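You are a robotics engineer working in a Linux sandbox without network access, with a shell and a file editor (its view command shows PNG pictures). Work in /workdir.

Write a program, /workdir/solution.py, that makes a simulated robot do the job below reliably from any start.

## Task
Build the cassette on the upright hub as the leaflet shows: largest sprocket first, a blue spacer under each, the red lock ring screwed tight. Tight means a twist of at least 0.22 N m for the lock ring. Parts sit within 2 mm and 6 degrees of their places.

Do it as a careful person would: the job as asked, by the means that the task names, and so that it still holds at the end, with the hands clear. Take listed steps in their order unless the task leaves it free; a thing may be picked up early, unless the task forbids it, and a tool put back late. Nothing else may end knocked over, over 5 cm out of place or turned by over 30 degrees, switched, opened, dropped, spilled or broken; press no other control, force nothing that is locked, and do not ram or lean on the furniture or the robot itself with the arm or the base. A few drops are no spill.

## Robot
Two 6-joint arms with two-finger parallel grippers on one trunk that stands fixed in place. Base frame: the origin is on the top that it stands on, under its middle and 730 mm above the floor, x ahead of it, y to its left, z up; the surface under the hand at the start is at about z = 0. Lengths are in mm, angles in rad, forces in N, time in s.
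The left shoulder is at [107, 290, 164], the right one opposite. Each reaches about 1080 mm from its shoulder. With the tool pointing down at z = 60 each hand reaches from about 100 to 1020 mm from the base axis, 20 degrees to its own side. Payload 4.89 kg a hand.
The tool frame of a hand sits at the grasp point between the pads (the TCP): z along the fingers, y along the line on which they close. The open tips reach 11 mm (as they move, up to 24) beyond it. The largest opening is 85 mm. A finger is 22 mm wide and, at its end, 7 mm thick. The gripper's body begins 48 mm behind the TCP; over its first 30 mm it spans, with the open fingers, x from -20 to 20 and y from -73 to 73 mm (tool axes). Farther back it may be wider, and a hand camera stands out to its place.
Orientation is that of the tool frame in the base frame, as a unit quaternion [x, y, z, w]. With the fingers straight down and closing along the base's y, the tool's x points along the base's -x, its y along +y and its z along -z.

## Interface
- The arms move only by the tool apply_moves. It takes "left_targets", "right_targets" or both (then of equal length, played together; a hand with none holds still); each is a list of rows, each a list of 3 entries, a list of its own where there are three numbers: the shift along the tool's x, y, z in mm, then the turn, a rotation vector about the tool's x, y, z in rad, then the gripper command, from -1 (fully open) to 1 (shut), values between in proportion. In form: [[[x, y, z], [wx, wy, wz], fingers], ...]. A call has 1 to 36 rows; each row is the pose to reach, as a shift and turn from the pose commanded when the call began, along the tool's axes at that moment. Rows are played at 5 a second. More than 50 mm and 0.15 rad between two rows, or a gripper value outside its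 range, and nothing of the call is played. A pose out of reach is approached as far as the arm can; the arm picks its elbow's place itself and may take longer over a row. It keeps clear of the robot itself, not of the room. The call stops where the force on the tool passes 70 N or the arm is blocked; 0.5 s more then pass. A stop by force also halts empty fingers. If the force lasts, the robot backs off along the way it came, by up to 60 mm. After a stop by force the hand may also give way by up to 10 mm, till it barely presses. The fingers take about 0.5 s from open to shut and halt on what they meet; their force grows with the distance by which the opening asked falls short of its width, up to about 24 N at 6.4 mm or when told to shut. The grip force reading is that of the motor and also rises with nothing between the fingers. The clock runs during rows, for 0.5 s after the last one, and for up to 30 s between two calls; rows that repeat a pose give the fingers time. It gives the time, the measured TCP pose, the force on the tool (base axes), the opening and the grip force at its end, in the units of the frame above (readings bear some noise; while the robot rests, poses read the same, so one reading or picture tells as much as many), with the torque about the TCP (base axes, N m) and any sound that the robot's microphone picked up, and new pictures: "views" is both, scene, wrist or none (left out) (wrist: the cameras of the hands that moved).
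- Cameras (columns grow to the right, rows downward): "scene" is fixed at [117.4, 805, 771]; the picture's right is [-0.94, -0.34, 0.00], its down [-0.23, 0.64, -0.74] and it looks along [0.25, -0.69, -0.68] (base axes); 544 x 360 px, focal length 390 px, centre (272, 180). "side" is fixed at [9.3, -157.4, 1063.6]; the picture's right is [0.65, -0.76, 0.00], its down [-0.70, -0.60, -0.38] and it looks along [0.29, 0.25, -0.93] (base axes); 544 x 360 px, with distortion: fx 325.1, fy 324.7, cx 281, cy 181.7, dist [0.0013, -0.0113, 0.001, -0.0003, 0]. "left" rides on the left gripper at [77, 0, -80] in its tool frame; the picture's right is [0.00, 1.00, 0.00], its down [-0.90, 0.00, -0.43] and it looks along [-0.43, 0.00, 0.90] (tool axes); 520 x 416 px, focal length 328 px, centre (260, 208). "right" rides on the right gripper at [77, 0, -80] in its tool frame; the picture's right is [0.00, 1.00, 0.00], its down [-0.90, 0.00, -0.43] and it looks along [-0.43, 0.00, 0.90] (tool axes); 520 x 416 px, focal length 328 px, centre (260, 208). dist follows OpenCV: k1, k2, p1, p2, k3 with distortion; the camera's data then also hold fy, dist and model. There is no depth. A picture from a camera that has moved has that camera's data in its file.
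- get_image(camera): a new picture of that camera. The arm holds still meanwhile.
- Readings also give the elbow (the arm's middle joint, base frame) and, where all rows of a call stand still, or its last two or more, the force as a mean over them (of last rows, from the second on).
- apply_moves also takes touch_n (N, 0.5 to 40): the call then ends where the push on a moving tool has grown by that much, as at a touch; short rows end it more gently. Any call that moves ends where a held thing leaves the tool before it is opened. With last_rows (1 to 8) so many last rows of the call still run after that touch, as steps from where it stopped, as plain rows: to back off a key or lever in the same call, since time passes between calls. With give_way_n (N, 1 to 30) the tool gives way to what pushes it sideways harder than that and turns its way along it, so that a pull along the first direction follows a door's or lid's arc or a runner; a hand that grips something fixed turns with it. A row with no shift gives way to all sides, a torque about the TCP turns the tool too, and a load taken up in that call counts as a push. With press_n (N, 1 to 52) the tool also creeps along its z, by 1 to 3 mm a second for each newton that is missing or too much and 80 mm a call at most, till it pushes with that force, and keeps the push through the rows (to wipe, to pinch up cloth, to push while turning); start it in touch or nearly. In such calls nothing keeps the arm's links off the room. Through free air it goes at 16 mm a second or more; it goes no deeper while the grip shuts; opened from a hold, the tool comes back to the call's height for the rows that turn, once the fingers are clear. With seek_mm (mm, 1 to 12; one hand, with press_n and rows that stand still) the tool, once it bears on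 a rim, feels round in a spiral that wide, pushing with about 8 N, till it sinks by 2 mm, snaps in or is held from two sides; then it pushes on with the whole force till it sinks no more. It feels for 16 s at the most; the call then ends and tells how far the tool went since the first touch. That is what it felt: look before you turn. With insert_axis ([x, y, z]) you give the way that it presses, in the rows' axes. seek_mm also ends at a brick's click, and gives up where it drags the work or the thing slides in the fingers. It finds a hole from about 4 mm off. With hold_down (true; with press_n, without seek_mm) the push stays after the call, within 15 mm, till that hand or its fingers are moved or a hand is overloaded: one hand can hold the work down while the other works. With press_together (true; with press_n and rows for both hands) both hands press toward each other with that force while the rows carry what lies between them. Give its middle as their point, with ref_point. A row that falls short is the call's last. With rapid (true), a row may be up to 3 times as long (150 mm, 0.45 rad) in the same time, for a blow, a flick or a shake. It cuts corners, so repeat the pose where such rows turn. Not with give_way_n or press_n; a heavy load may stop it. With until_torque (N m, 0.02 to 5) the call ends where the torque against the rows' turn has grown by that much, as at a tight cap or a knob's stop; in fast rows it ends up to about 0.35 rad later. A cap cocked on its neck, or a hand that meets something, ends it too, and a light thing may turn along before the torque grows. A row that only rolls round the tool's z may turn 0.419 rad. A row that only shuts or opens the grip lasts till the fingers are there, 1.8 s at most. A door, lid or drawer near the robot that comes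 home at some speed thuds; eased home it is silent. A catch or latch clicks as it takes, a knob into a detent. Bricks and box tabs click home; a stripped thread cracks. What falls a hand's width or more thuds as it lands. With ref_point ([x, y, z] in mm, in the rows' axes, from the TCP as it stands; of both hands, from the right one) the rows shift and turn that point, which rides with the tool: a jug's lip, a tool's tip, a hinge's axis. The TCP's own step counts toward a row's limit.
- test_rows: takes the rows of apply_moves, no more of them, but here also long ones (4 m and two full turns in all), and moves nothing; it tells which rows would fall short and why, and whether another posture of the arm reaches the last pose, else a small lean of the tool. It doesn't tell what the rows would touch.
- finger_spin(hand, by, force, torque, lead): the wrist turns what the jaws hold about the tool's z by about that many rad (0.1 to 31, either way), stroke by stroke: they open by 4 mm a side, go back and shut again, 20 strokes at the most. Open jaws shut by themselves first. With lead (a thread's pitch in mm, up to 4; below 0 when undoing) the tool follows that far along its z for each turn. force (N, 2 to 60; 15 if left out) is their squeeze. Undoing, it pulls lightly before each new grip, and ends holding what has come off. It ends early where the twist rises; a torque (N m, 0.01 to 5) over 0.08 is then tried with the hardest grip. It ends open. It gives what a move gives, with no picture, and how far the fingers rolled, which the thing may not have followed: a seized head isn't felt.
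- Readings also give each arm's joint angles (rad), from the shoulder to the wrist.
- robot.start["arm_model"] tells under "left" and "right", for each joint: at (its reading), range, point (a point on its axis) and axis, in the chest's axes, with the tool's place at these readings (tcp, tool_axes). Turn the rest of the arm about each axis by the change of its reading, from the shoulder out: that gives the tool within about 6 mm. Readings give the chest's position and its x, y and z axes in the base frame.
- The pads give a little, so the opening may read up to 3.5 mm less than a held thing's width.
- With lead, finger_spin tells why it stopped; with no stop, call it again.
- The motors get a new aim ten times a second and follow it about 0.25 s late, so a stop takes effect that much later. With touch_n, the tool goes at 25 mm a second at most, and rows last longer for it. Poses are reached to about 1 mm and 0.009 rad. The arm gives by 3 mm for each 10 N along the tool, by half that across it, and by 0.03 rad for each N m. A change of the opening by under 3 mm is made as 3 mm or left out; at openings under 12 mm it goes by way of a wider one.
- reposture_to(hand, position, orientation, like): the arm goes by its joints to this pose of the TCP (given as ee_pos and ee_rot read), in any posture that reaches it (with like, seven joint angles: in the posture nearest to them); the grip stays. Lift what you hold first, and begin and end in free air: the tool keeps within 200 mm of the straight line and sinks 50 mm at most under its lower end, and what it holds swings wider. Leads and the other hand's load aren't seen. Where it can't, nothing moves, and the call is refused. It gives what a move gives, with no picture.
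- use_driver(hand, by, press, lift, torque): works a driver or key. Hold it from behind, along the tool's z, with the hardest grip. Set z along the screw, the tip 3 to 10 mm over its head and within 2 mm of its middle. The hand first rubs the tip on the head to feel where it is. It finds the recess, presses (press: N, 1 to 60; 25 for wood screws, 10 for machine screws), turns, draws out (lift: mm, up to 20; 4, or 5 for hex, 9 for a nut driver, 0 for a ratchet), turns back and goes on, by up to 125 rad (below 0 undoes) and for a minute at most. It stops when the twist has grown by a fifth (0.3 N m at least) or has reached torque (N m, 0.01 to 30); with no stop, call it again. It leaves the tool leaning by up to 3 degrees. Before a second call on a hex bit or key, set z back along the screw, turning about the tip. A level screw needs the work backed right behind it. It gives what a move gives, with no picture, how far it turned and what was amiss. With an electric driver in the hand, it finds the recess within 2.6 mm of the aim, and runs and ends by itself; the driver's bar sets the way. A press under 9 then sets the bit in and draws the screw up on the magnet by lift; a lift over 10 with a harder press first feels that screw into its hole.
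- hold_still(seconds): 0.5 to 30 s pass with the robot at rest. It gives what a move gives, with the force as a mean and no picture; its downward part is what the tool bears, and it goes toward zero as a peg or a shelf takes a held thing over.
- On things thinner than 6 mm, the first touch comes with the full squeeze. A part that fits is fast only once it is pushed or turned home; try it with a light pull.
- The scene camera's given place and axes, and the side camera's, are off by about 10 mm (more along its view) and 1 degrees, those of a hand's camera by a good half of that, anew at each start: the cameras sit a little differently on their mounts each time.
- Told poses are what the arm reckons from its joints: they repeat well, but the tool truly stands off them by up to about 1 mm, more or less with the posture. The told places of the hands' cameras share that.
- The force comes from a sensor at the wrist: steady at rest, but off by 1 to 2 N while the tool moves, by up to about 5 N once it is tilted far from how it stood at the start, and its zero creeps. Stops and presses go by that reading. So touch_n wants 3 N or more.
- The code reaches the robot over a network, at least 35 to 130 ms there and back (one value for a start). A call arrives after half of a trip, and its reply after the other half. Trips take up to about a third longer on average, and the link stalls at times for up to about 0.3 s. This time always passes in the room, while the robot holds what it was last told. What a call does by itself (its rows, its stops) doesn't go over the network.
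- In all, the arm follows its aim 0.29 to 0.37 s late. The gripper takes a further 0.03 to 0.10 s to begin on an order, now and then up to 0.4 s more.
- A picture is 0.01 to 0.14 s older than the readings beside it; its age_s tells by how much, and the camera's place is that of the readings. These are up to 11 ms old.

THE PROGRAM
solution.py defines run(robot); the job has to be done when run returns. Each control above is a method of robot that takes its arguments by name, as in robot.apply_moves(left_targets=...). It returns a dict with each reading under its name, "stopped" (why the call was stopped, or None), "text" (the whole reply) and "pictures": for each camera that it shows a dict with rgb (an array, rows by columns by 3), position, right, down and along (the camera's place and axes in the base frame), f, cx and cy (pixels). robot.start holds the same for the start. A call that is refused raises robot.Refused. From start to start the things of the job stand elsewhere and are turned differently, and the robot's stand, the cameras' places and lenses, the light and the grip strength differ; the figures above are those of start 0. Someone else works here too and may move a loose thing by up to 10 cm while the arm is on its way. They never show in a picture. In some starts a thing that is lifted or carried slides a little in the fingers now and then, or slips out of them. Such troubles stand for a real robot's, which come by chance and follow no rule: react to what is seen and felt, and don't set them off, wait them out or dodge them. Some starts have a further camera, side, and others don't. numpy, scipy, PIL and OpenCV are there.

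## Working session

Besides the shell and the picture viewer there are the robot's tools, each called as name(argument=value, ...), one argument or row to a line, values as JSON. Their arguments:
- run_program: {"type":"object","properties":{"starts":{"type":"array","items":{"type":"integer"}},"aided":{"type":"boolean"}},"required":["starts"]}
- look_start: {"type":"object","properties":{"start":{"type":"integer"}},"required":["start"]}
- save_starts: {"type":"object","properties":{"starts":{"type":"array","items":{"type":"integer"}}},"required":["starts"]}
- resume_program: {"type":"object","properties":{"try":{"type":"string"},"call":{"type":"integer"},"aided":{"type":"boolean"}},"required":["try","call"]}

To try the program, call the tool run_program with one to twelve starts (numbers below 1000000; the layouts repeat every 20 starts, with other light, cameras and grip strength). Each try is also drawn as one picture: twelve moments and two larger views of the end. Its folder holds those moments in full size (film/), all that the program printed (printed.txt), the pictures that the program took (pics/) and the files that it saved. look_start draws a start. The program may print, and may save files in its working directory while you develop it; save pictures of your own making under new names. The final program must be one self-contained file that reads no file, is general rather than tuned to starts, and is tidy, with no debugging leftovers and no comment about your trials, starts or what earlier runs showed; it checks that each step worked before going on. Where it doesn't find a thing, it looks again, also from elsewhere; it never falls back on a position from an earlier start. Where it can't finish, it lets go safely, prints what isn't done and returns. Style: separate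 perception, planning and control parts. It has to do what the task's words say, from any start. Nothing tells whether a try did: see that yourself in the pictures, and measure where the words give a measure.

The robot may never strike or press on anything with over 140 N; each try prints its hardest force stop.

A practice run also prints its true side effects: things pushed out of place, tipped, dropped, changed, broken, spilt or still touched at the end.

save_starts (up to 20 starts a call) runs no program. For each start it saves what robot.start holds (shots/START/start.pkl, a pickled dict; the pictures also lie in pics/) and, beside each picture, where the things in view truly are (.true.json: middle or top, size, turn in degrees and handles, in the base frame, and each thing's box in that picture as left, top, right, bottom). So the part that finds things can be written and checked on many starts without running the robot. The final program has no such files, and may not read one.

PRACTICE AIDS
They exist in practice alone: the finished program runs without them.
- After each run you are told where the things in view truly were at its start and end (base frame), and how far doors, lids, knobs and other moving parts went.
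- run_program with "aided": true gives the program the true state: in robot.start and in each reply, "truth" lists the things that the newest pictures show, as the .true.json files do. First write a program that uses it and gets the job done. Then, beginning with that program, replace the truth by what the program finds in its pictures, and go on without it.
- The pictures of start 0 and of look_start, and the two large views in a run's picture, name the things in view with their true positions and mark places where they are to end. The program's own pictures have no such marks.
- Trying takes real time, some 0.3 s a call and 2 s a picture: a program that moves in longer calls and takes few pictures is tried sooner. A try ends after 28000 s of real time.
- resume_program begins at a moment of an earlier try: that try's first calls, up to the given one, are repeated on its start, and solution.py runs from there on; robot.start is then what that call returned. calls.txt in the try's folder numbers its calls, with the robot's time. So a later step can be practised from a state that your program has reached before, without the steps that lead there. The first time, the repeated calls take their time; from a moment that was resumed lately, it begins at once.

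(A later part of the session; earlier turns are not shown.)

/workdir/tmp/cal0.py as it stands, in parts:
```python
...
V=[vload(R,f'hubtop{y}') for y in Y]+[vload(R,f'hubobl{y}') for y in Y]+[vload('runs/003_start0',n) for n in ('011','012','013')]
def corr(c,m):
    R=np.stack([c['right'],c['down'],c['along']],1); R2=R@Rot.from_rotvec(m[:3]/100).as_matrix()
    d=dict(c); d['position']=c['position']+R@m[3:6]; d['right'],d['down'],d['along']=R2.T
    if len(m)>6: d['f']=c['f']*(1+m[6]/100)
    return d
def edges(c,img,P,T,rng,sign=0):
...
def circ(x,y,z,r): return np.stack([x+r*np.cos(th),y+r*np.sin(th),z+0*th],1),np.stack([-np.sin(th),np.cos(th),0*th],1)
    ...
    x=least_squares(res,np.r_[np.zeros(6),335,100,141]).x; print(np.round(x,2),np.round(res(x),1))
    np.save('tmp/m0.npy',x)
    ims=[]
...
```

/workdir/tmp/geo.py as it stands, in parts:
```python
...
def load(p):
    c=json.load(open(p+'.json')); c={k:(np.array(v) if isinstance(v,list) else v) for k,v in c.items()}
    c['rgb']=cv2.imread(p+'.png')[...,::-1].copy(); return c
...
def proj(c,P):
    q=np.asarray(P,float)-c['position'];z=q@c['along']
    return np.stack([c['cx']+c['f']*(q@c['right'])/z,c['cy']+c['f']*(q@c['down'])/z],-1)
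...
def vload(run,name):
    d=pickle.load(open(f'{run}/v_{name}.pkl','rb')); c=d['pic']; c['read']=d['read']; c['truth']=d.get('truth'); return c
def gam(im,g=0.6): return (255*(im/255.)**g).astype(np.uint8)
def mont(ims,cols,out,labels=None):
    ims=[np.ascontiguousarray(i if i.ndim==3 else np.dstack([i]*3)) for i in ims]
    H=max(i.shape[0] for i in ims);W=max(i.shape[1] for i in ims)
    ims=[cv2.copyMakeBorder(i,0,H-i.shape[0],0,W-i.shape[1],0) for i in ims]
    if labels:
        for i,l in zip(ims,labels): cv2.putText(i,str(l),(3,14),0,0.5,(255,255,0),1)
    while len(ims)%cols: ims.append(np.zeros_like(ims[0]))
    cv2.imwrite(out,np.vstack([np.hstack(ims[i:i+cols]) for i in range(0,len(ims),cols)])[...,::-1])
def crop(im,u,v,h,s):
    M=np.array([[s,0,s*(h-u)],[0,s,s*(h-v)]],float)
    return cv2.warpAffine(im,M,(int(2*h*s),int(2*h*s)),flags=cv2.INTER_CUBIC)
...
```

View /workdir/tmp/a.png

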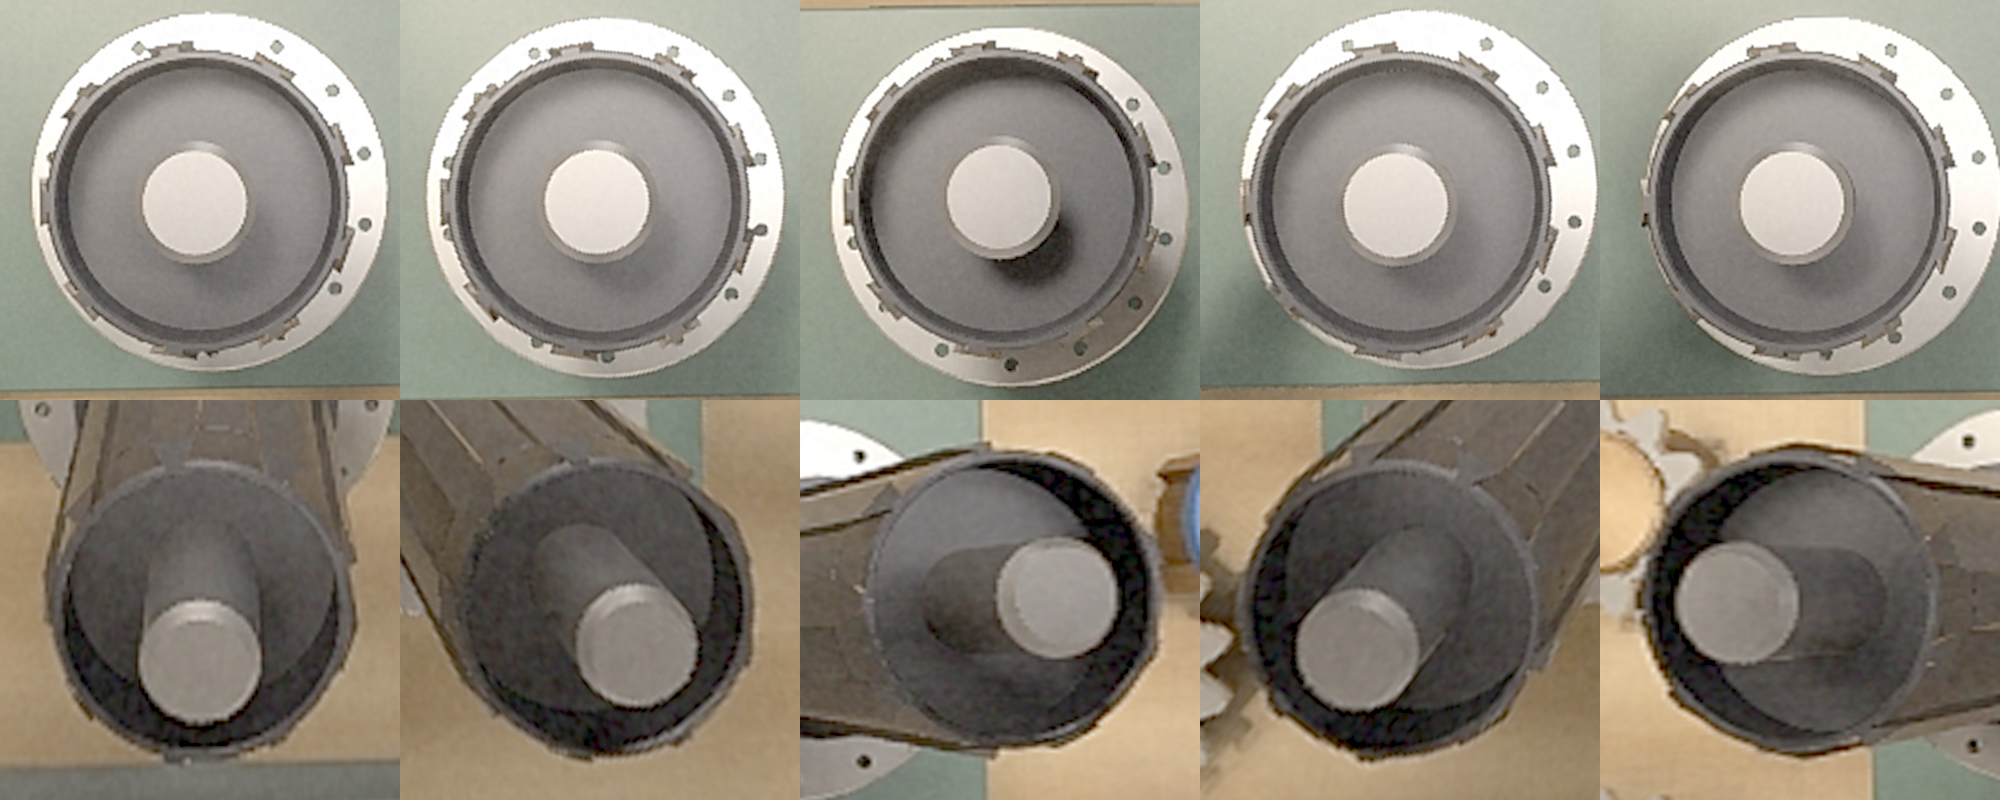

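```bash
cd /workdir && cat > tmp/cal1.py <<'E'
from cal0 import *
x0=np.load('tmp/m0.npy')
names='rx ry rz tx ty tz f hx hy yaw axz axr rimz rimo rimi flz flr plz pla plb fl2z fl2r'.split()
x=np.r_[x0[:6],0,x0[6],x0[7],0,140,5,132,16.2,15,91,29,24,50,75,45,29]
def rect(x,y,z,a,b,yaw):
    s=np.linspace(-.9,.9,20);P=[];T=[]
    for k,(d,e) in enumerate(((a,b),(b,a),(a,b),(b,a))):
        an=yaw+k*np.pi/2;n=np.array([np.cos(an),np.sin(an),0]);t=np.array([-n[1],n[0],0])
        P.append(np.array([x,y,z])+n*d+s[:,None]*e*t);T.append(np.tile(t,(20,1)))
    return np.vstack(P),np.vstack(T)
def model(x):
    g=dict(zip(names,x));hx,hy=g['hx'],g['hy']
    return [circ(hx,hy,g['axz'],g['axr']),circ(hx,hy,g['rimz'],g['rimi']),circ(hx,hy,g['flz'],g['flr']),rect(hx,hy,g['plz'],g['pla'],g['plb'],g['yaw']/100),circ(hx,hy,g['fl2z'],g['fl2r']),circ(hx,hy,g['rimz'],g['rimo'])]
for it,rng in enumerate((8,5,3,2,2,1.5)):
    M=model(x);E=[]
    for vi,c in enumerate(V):
        cc=corr(c,x[:7]);rgb=c['rgb'].astype(float)+8;L=gaussian_filter(np.log(rgb.sum(2)),0.6);G=gaussian_filter(np.log(rgb[...,1]/rgb[...,0]),0.6)
        for mi,(P,T) in enumerate(M):
            if mi==4 and vi<5: continue
            r=rng if mi in(2,3,4) else min(rng,2.5)
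            q,n,s=edges(cc,G if mi==3 else L,P,T,r,{0:1,1:-1,2:1,3:1,4:1,5:0}[mi])
            ok=s>(0.1 if mi==3 else 0.15)
            nrm=np.stack([T[:,1],-T[:,0]],1); facing=((cc['position']-P)[:,:2]*nrm).sum(1)
            if mi==3: ok&=facing<-2
            if mi in(2,) and vi>=5: ok&=facing>0
            if mi==4: ok&=facing>60
            if mi==5: ok&=(facing<-30)
            if mi==1 and vi>=5: ok&=facing<-30
            E.append((vi,mi,ok,q,n))
    def res(x):
        M=model(x);C=[corr(c,x[:7]) for c in V]
        return np.concatenate([((proj(C[vi],M[mi][0][ok])-q[ok])*n[ok]).sum(1) for vi,mi,ok,q,n in E]+[x[6:7]*(10 if len(sys.argv)<2 else .01)])
    r=least_squares(res,x,loss='cauchy',f_scale=max(0.3,rng/5));x=r.x
    print(rng,np.median(np.abs(r.fun)),len(r.fun))
print({k:round(float(v),2) for k,v in zip(names,x)})
np.save('tmp/m1.npy',x)
ims=[]
for vi in (0,2,5,7,9,10):
    c=corr(V[vi],x[:7]);im=gam(crop(c['rgb'],260,220,130,2.5),.5)
    for P,T in model(x):
        for u,v in (proj(c,P)-.5-[130,90])*2.5: cv2.circle(im,(int(u*16),int(v*16)),16,(255,0,0),-1,cv2.LINE_AA,4)
    ims.append(im)
mont(ims,3,'tmp/a.png')
E
python3 tmp/cal1.py f;python3 tmp/cal1.py
```

```text
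8 0.6631887584023569 962
5 0.8659162576327986 1076
3 0.7718616737567976 1076
2 0.647925738665458 1054
2 0.6549228058335527 1052
1.5 0.6407404359068531 1029
{'rx': 2.2, 'ry': -0.81, 'rz': -0.19, 'tx': -1.32, 'ty': -0.93, 'tz': 5.83, 'f': -10.38, 'hx': 334.9, 'hy': 96.37, 'yaw': -3.76, 'axz': 138.9, 'axr': 4.85, 'rimz': 128.4, 'rimo': 18.11, 'rimi': 14.13, 'flz': 72.85, 'flr': 29.72, 'plz': -11.74, 'pla': 55.32, 'plb': 95.03, 'fl2z': 45.0, 'fl2r': 29.0}
8 0.6896655103660376 962
5 0.8385312380216067 1073
3 0.6622535705241747 1064
2 0.648469426986372 1026
2 0.6125925082675436 1022
1.5 0.5858566760134327 995
{'rx': 0.47, 'ry': -0.18, 'rz': 0.98, 'tx': -1.83, 'ty': -2.32, 'tz': -1.36, 'f': -3.92, 'hx': 334.87, 'hy': 96.26, 'yaw': -2.58, 'axz': 139.41, 'axr': 4.67, 'rimz': 128.57, 'rimo': 18.29, 'rimi': 14.41, 'flz': 81.9, 'flr': 28.28, 'plz': -0.93, 'pla': 49.81, 'plb': 88.16, 'fl2z': 45.0, 'fl2r': 29.0}
```

View /workdir/tmp/a.png

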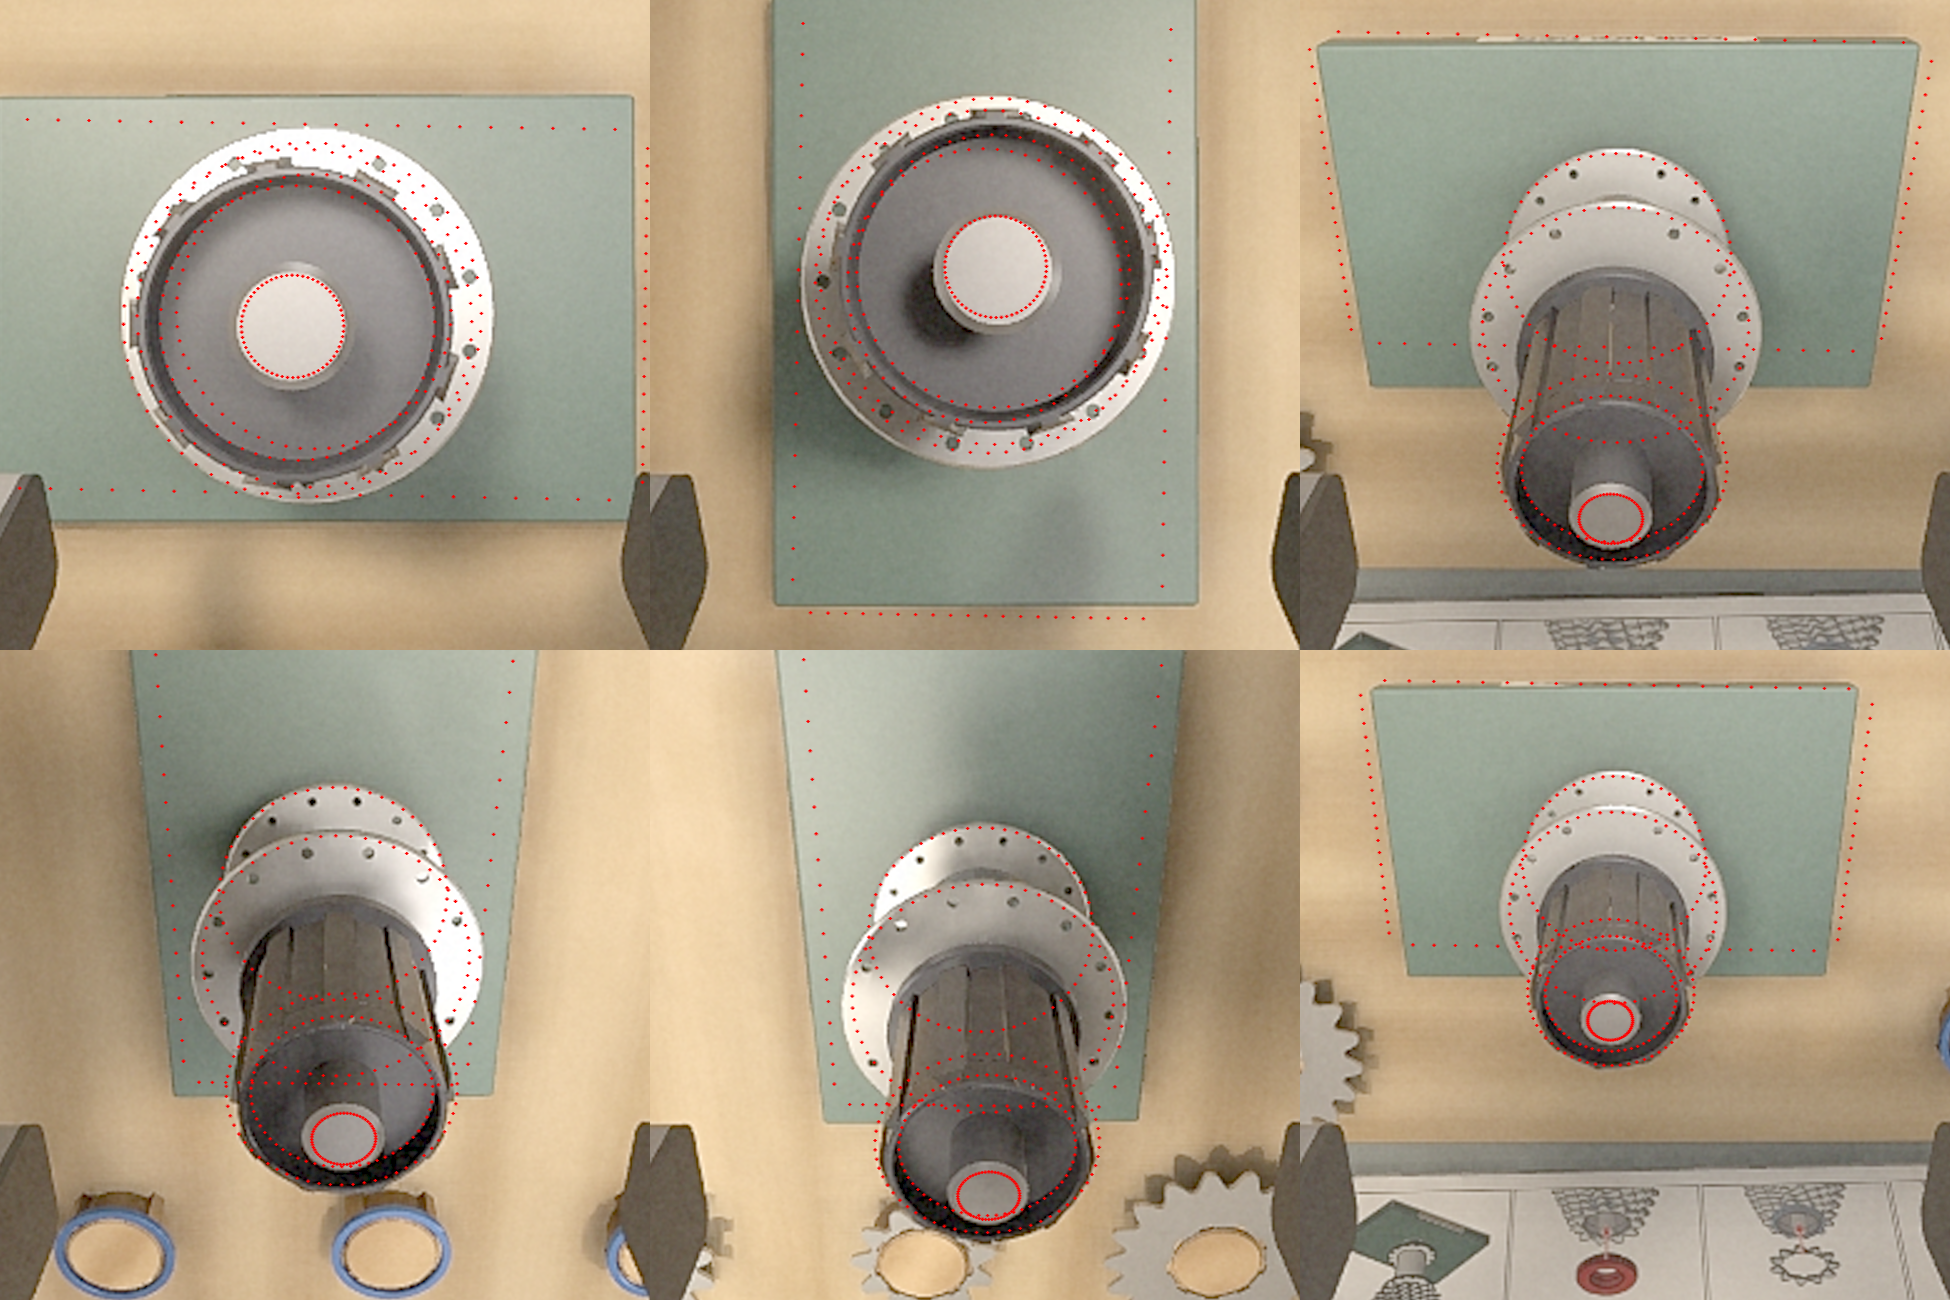

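```bash
cd /workdir && sed -i 's/{0:1,1:-1,2:1,3:1,4:1,5:0}/{0:-1,1:1,2:-1,3:-1,4:-1,5:0}/; s/if mi==4: ok&=facing>60/if mi==4: ok\&=facing>35/; s/enumerate((8,5,3,2,2,1.5))/enumerate((12,8,5,3,2,2,1.5,1.5))/' tmp/cal1.py && python3 tmp/cal1.py f | tail -2;python3 tmp/cal1.py | tail -2
```

```text
1.5 0.3020895981184829 2700
{'rx': 0.11, 'ry': -0.16, 'rz': 0.42, 'tx': -1.94, 'ty': -2.77, 'tz': -5.84, 'f': -0.05, 'hx': 334.81, 'hy': 96.18, 'yaw': 0.0, 'axz': 138.88, 'axr': 6.07, 'rimz': 132.5, 'rimo': 15.04, 'rimi': 15.13, 'flz': 84.75, 'flr': 29.86, 'plz': 24.02, 'pla': 49.87, 'plb': 74.75, 'fl2z': 38.19, 'fl2r': 27.28}
1.5 0.301836470142807 2700
{'rx': 0.1, 'ry': -0.15, 'rz': 0.42, 'tx': -1.94, 'ty': -2.77, 'tz': -5.9, 'f': -0.0, 'hx': 334.81, 'hy': 96.18, 'yaw': 0.0, 'axz': 138.88, 'axr': 6.07, 'rimz': 132.5, 'rimo': 15.04, 'rimi': 15.13, 'flz': 84.75, 'flr': 29.86, 'plz': 24.03, 'pla': 49.86, 'plb': 74.74, 'fl2z': 38.16, 'fl2r': 27.26}
```

View /workdir/tmp/a.png

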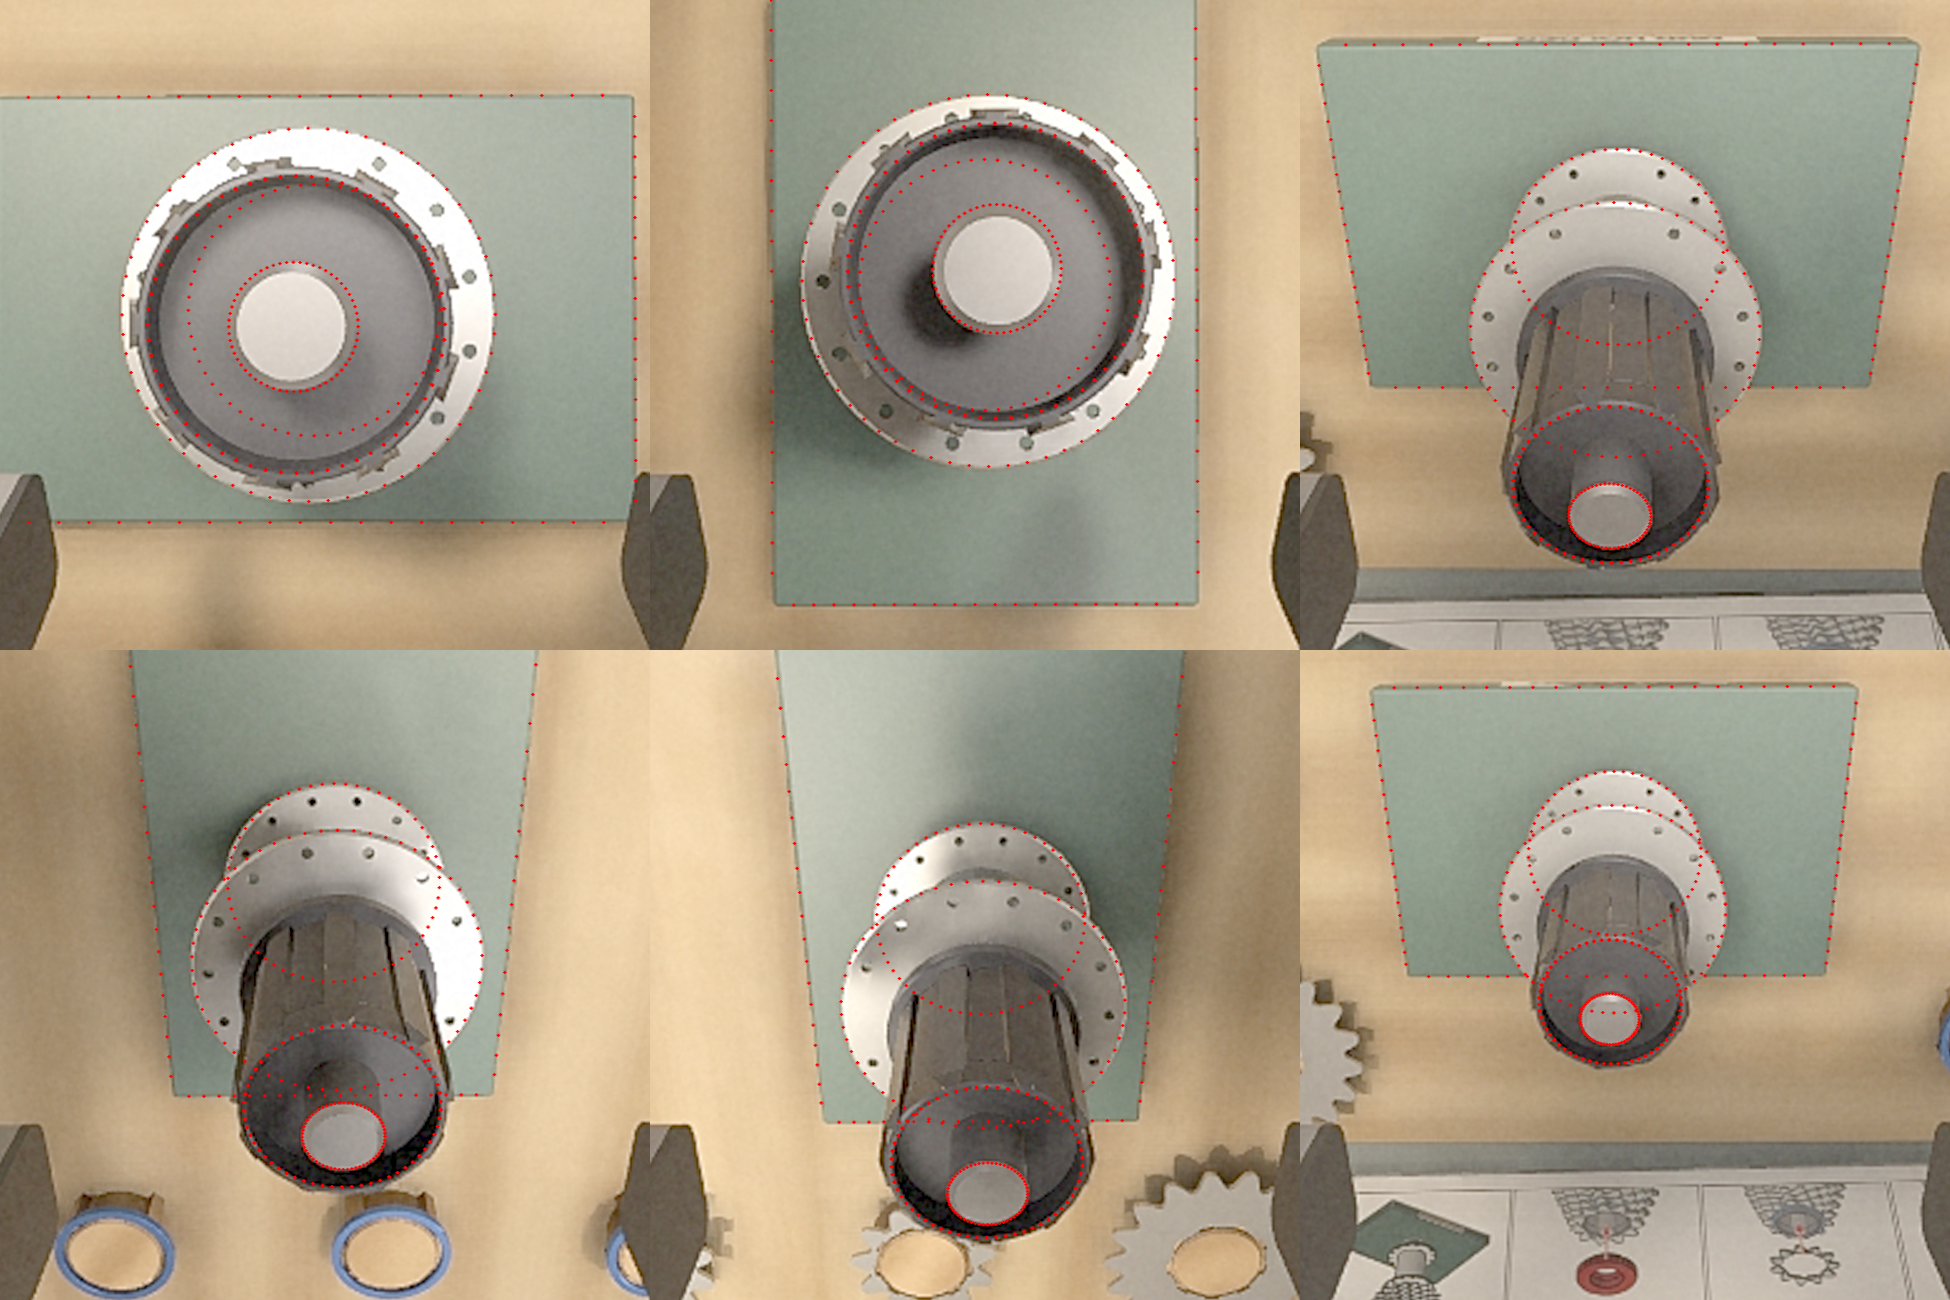

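```bash
cd /workdir && cat > tmp/prof.py <<'E'
from cal0 import *
x=np.load('tmp/m1.npy')
S={18:(417,-40,-90),17:(213,-145,-73),16:(417,-250,-56),15:(315,-145,-39),14:(417,-145,-22),13:(213,-40,-5),12:(315,-250,12),11:(315,-40,29)}
ims=[]
for n,(px,py,yaw) in S.items():
    c=corr(vload(R,f'spr{n}'),x[:7]); rgb=c['rgb'].astype(float)+8
    M=np.log(rgb[...,2]/rgb[...,0])
    def polar(img,cen,rr,aa):
        P=np.stack([cen[0]+rr[:,None]*np.cos(aa),cen[1]+rr[:,None]*np.sin(aa),25.8+0*rr[:,None]*aa],-1);uv=proj(c,P)-.5
        return map_coordinates(img,[uv[...,1],uv[...,0]],order=1)
    rp=12.7/2/np.sin(np.pi/n)
    cen=np.array([px,py],float); aa=np.radians(yaw+np.arange(0,360,0.25))
    for it in range(4):
        rr=np.arange(max(rp-6,18.3),rp+5,0.1); Q=gaussian_filter(polar(M,cen,rr,aa),(3,1)); g=-np.gradient(Q,axis=0); ro=rr[g.argmax(0)]
        cen+=2*np.array([np.mean(ro*np.cos(aa)),np.mean(ro*np.sin(aa))])
    ph=np.degrees(np.angle(np.sum(-ro*np.exp(1j*n*(aa-np.radians(yaw))))))/n
    u=((np.degrees(aa)-yaw-ph)*n/360+.5)%1-.5; u=np.abs(u)
    prof=[np.median(ro[(u>=a-.0125)&(u<a+.0125)])-rp for a in np.arange(0,.51,.05)]
    print(n,np.round(cen-[px,py],2),'ph',round(ph,2),'rp',round(rp,2),np.round(prof,2))
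    rr=np.arange(13,20,0.05); aa=np.radians(yaw+ph+np.arange(-20,340,0.25))
    Q=np.dstack([polar(c['rgb'][...,k].astype(float),cen,rr,aa) for k in range(3)])
    ims.append(Q.astype(np.uint8)[::-1])
    Mi=polar(M,cen,rr,aa).reshape(len(rr),9,-1).mean(1); ri=rr[40+np.gradient(gaussian_filter(Mi,(3,1)),axis=0)[40:110].argmax(0)]
    print('    inner',np.round(ri[::8],1))
mont(ims,1,'tmp/a.png',list(S))
E
python3 tmp/prof.py
```

```text
18 [-0.33  1.22] ph 0.01 rp 36.57 [-3.8 -3.7 -3.4 -2.7 -1.5 -0.3  0.7  1.9  2.4  2.7  2.9]
    inner [16.3 16.3 16.4 16.3 16.3 16.4 17.4 17.4 17.5 17.5 17.5 17.5 17.4 17.4
 17.3 16.4 16.3 16.4 16.4 16.3]
17 [-0.3   1.27] ph -0.01 rp 34.56 [-3.7  -3.6  -3.3  -2.5  -1.4  -0.3   0.7   2.05  2.5   2.8   3.  ]
    inner [16.3 16.4 16.4 16.3 16.3 16.4 17.4 17.5 17.5 17.5 17.4 17.4 17.4 17.5
 17.4 16.5 16.3 16.3 16.4 16.3]
16 [-0.41  1.01] ph 0.02 rp 32.55 [-3.8 -3.6 -3.4 -2.6 -1.6 -0.3  0.7  2.   2.5  2.7  2.9]
    inner [16.3 16.3 16.4 16.3 16.4 16.4 17.4 17.5 17.5 17.5 17.5 17.5 17.4 17.5
 17.4 16.3 16.3 16.2 16.3 16.2]
15 [-0.32  1.4 ] ph -0.01 rp 30.54 [-3.7 -3.6 -3.3 -2.5 -1.4 -0.3  0.8  2.   2.5  2.8  2.9]
    inner [16.4 16.3 16.3 16.3 16.4 16.4 17.4 17.5 17.5 17.5 17.5 17.5 17.5 17.4
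 17.4 16.4 16.3 16.4 16.3 16.3]
14 [-0.48  1.  ] ph -0.02 rp 28.54 [-3.8  -3.7  -3.4  -2.7  -1.5  -0.4   0.65  1.8   2.4   2.7   2.9 ]
    inner [16.3 16.2 16.3 16.3 16.3 16.4 17.4 17.4 17.4 17.4 17.5 17.4 17.5 17.4
 17.3 16.3 16.3 16.3 16.3 16.2]
13 [-0.32  1.  ] ph -0.02 rp 26.53 [-3.7 -3.6 -3.3 -2.5 -1.4 -0.2  0.7  2.   2.5  2.8  3. ]
    inner [16.4 16.3 16.3 16.3 16.3 16.4 17.4 17.5 17.5 17.5 17.5 17.4 17.5 17.4
 17.4 16.4 16.4 16.3 16.3 16.3]
12 [-0.07  1.18] ph -0.01 rp 24.53 [-3.8 -3.6 -3.3 -2.6 -1.4 -0.3  0.8  2.   2.5  2.8  3. ]
    inner [16.4 16.3 16.4 16.4 16.4 16.4 17.5 17.5 17.5 17.5 17.4 17.5 17.5 17.5
 17.4 16.4 16.4 16.3 16.3 16.3]
11 [-0.46  1.1 ] ph 0.03 rp 22.54 [-3.74 -3.54 -3.34 -2.54 -1.44 -0.34  0.76  1.96  2.46  2.76  2.96]
    inner [16.2 16.3 16.3 16.3 16.3 16.4 17.4 17.5 17.5 17.4 17.4 17.5 17.5 17.4
 17.4 16.4 16.3 16.3 16.3 16.3]
```

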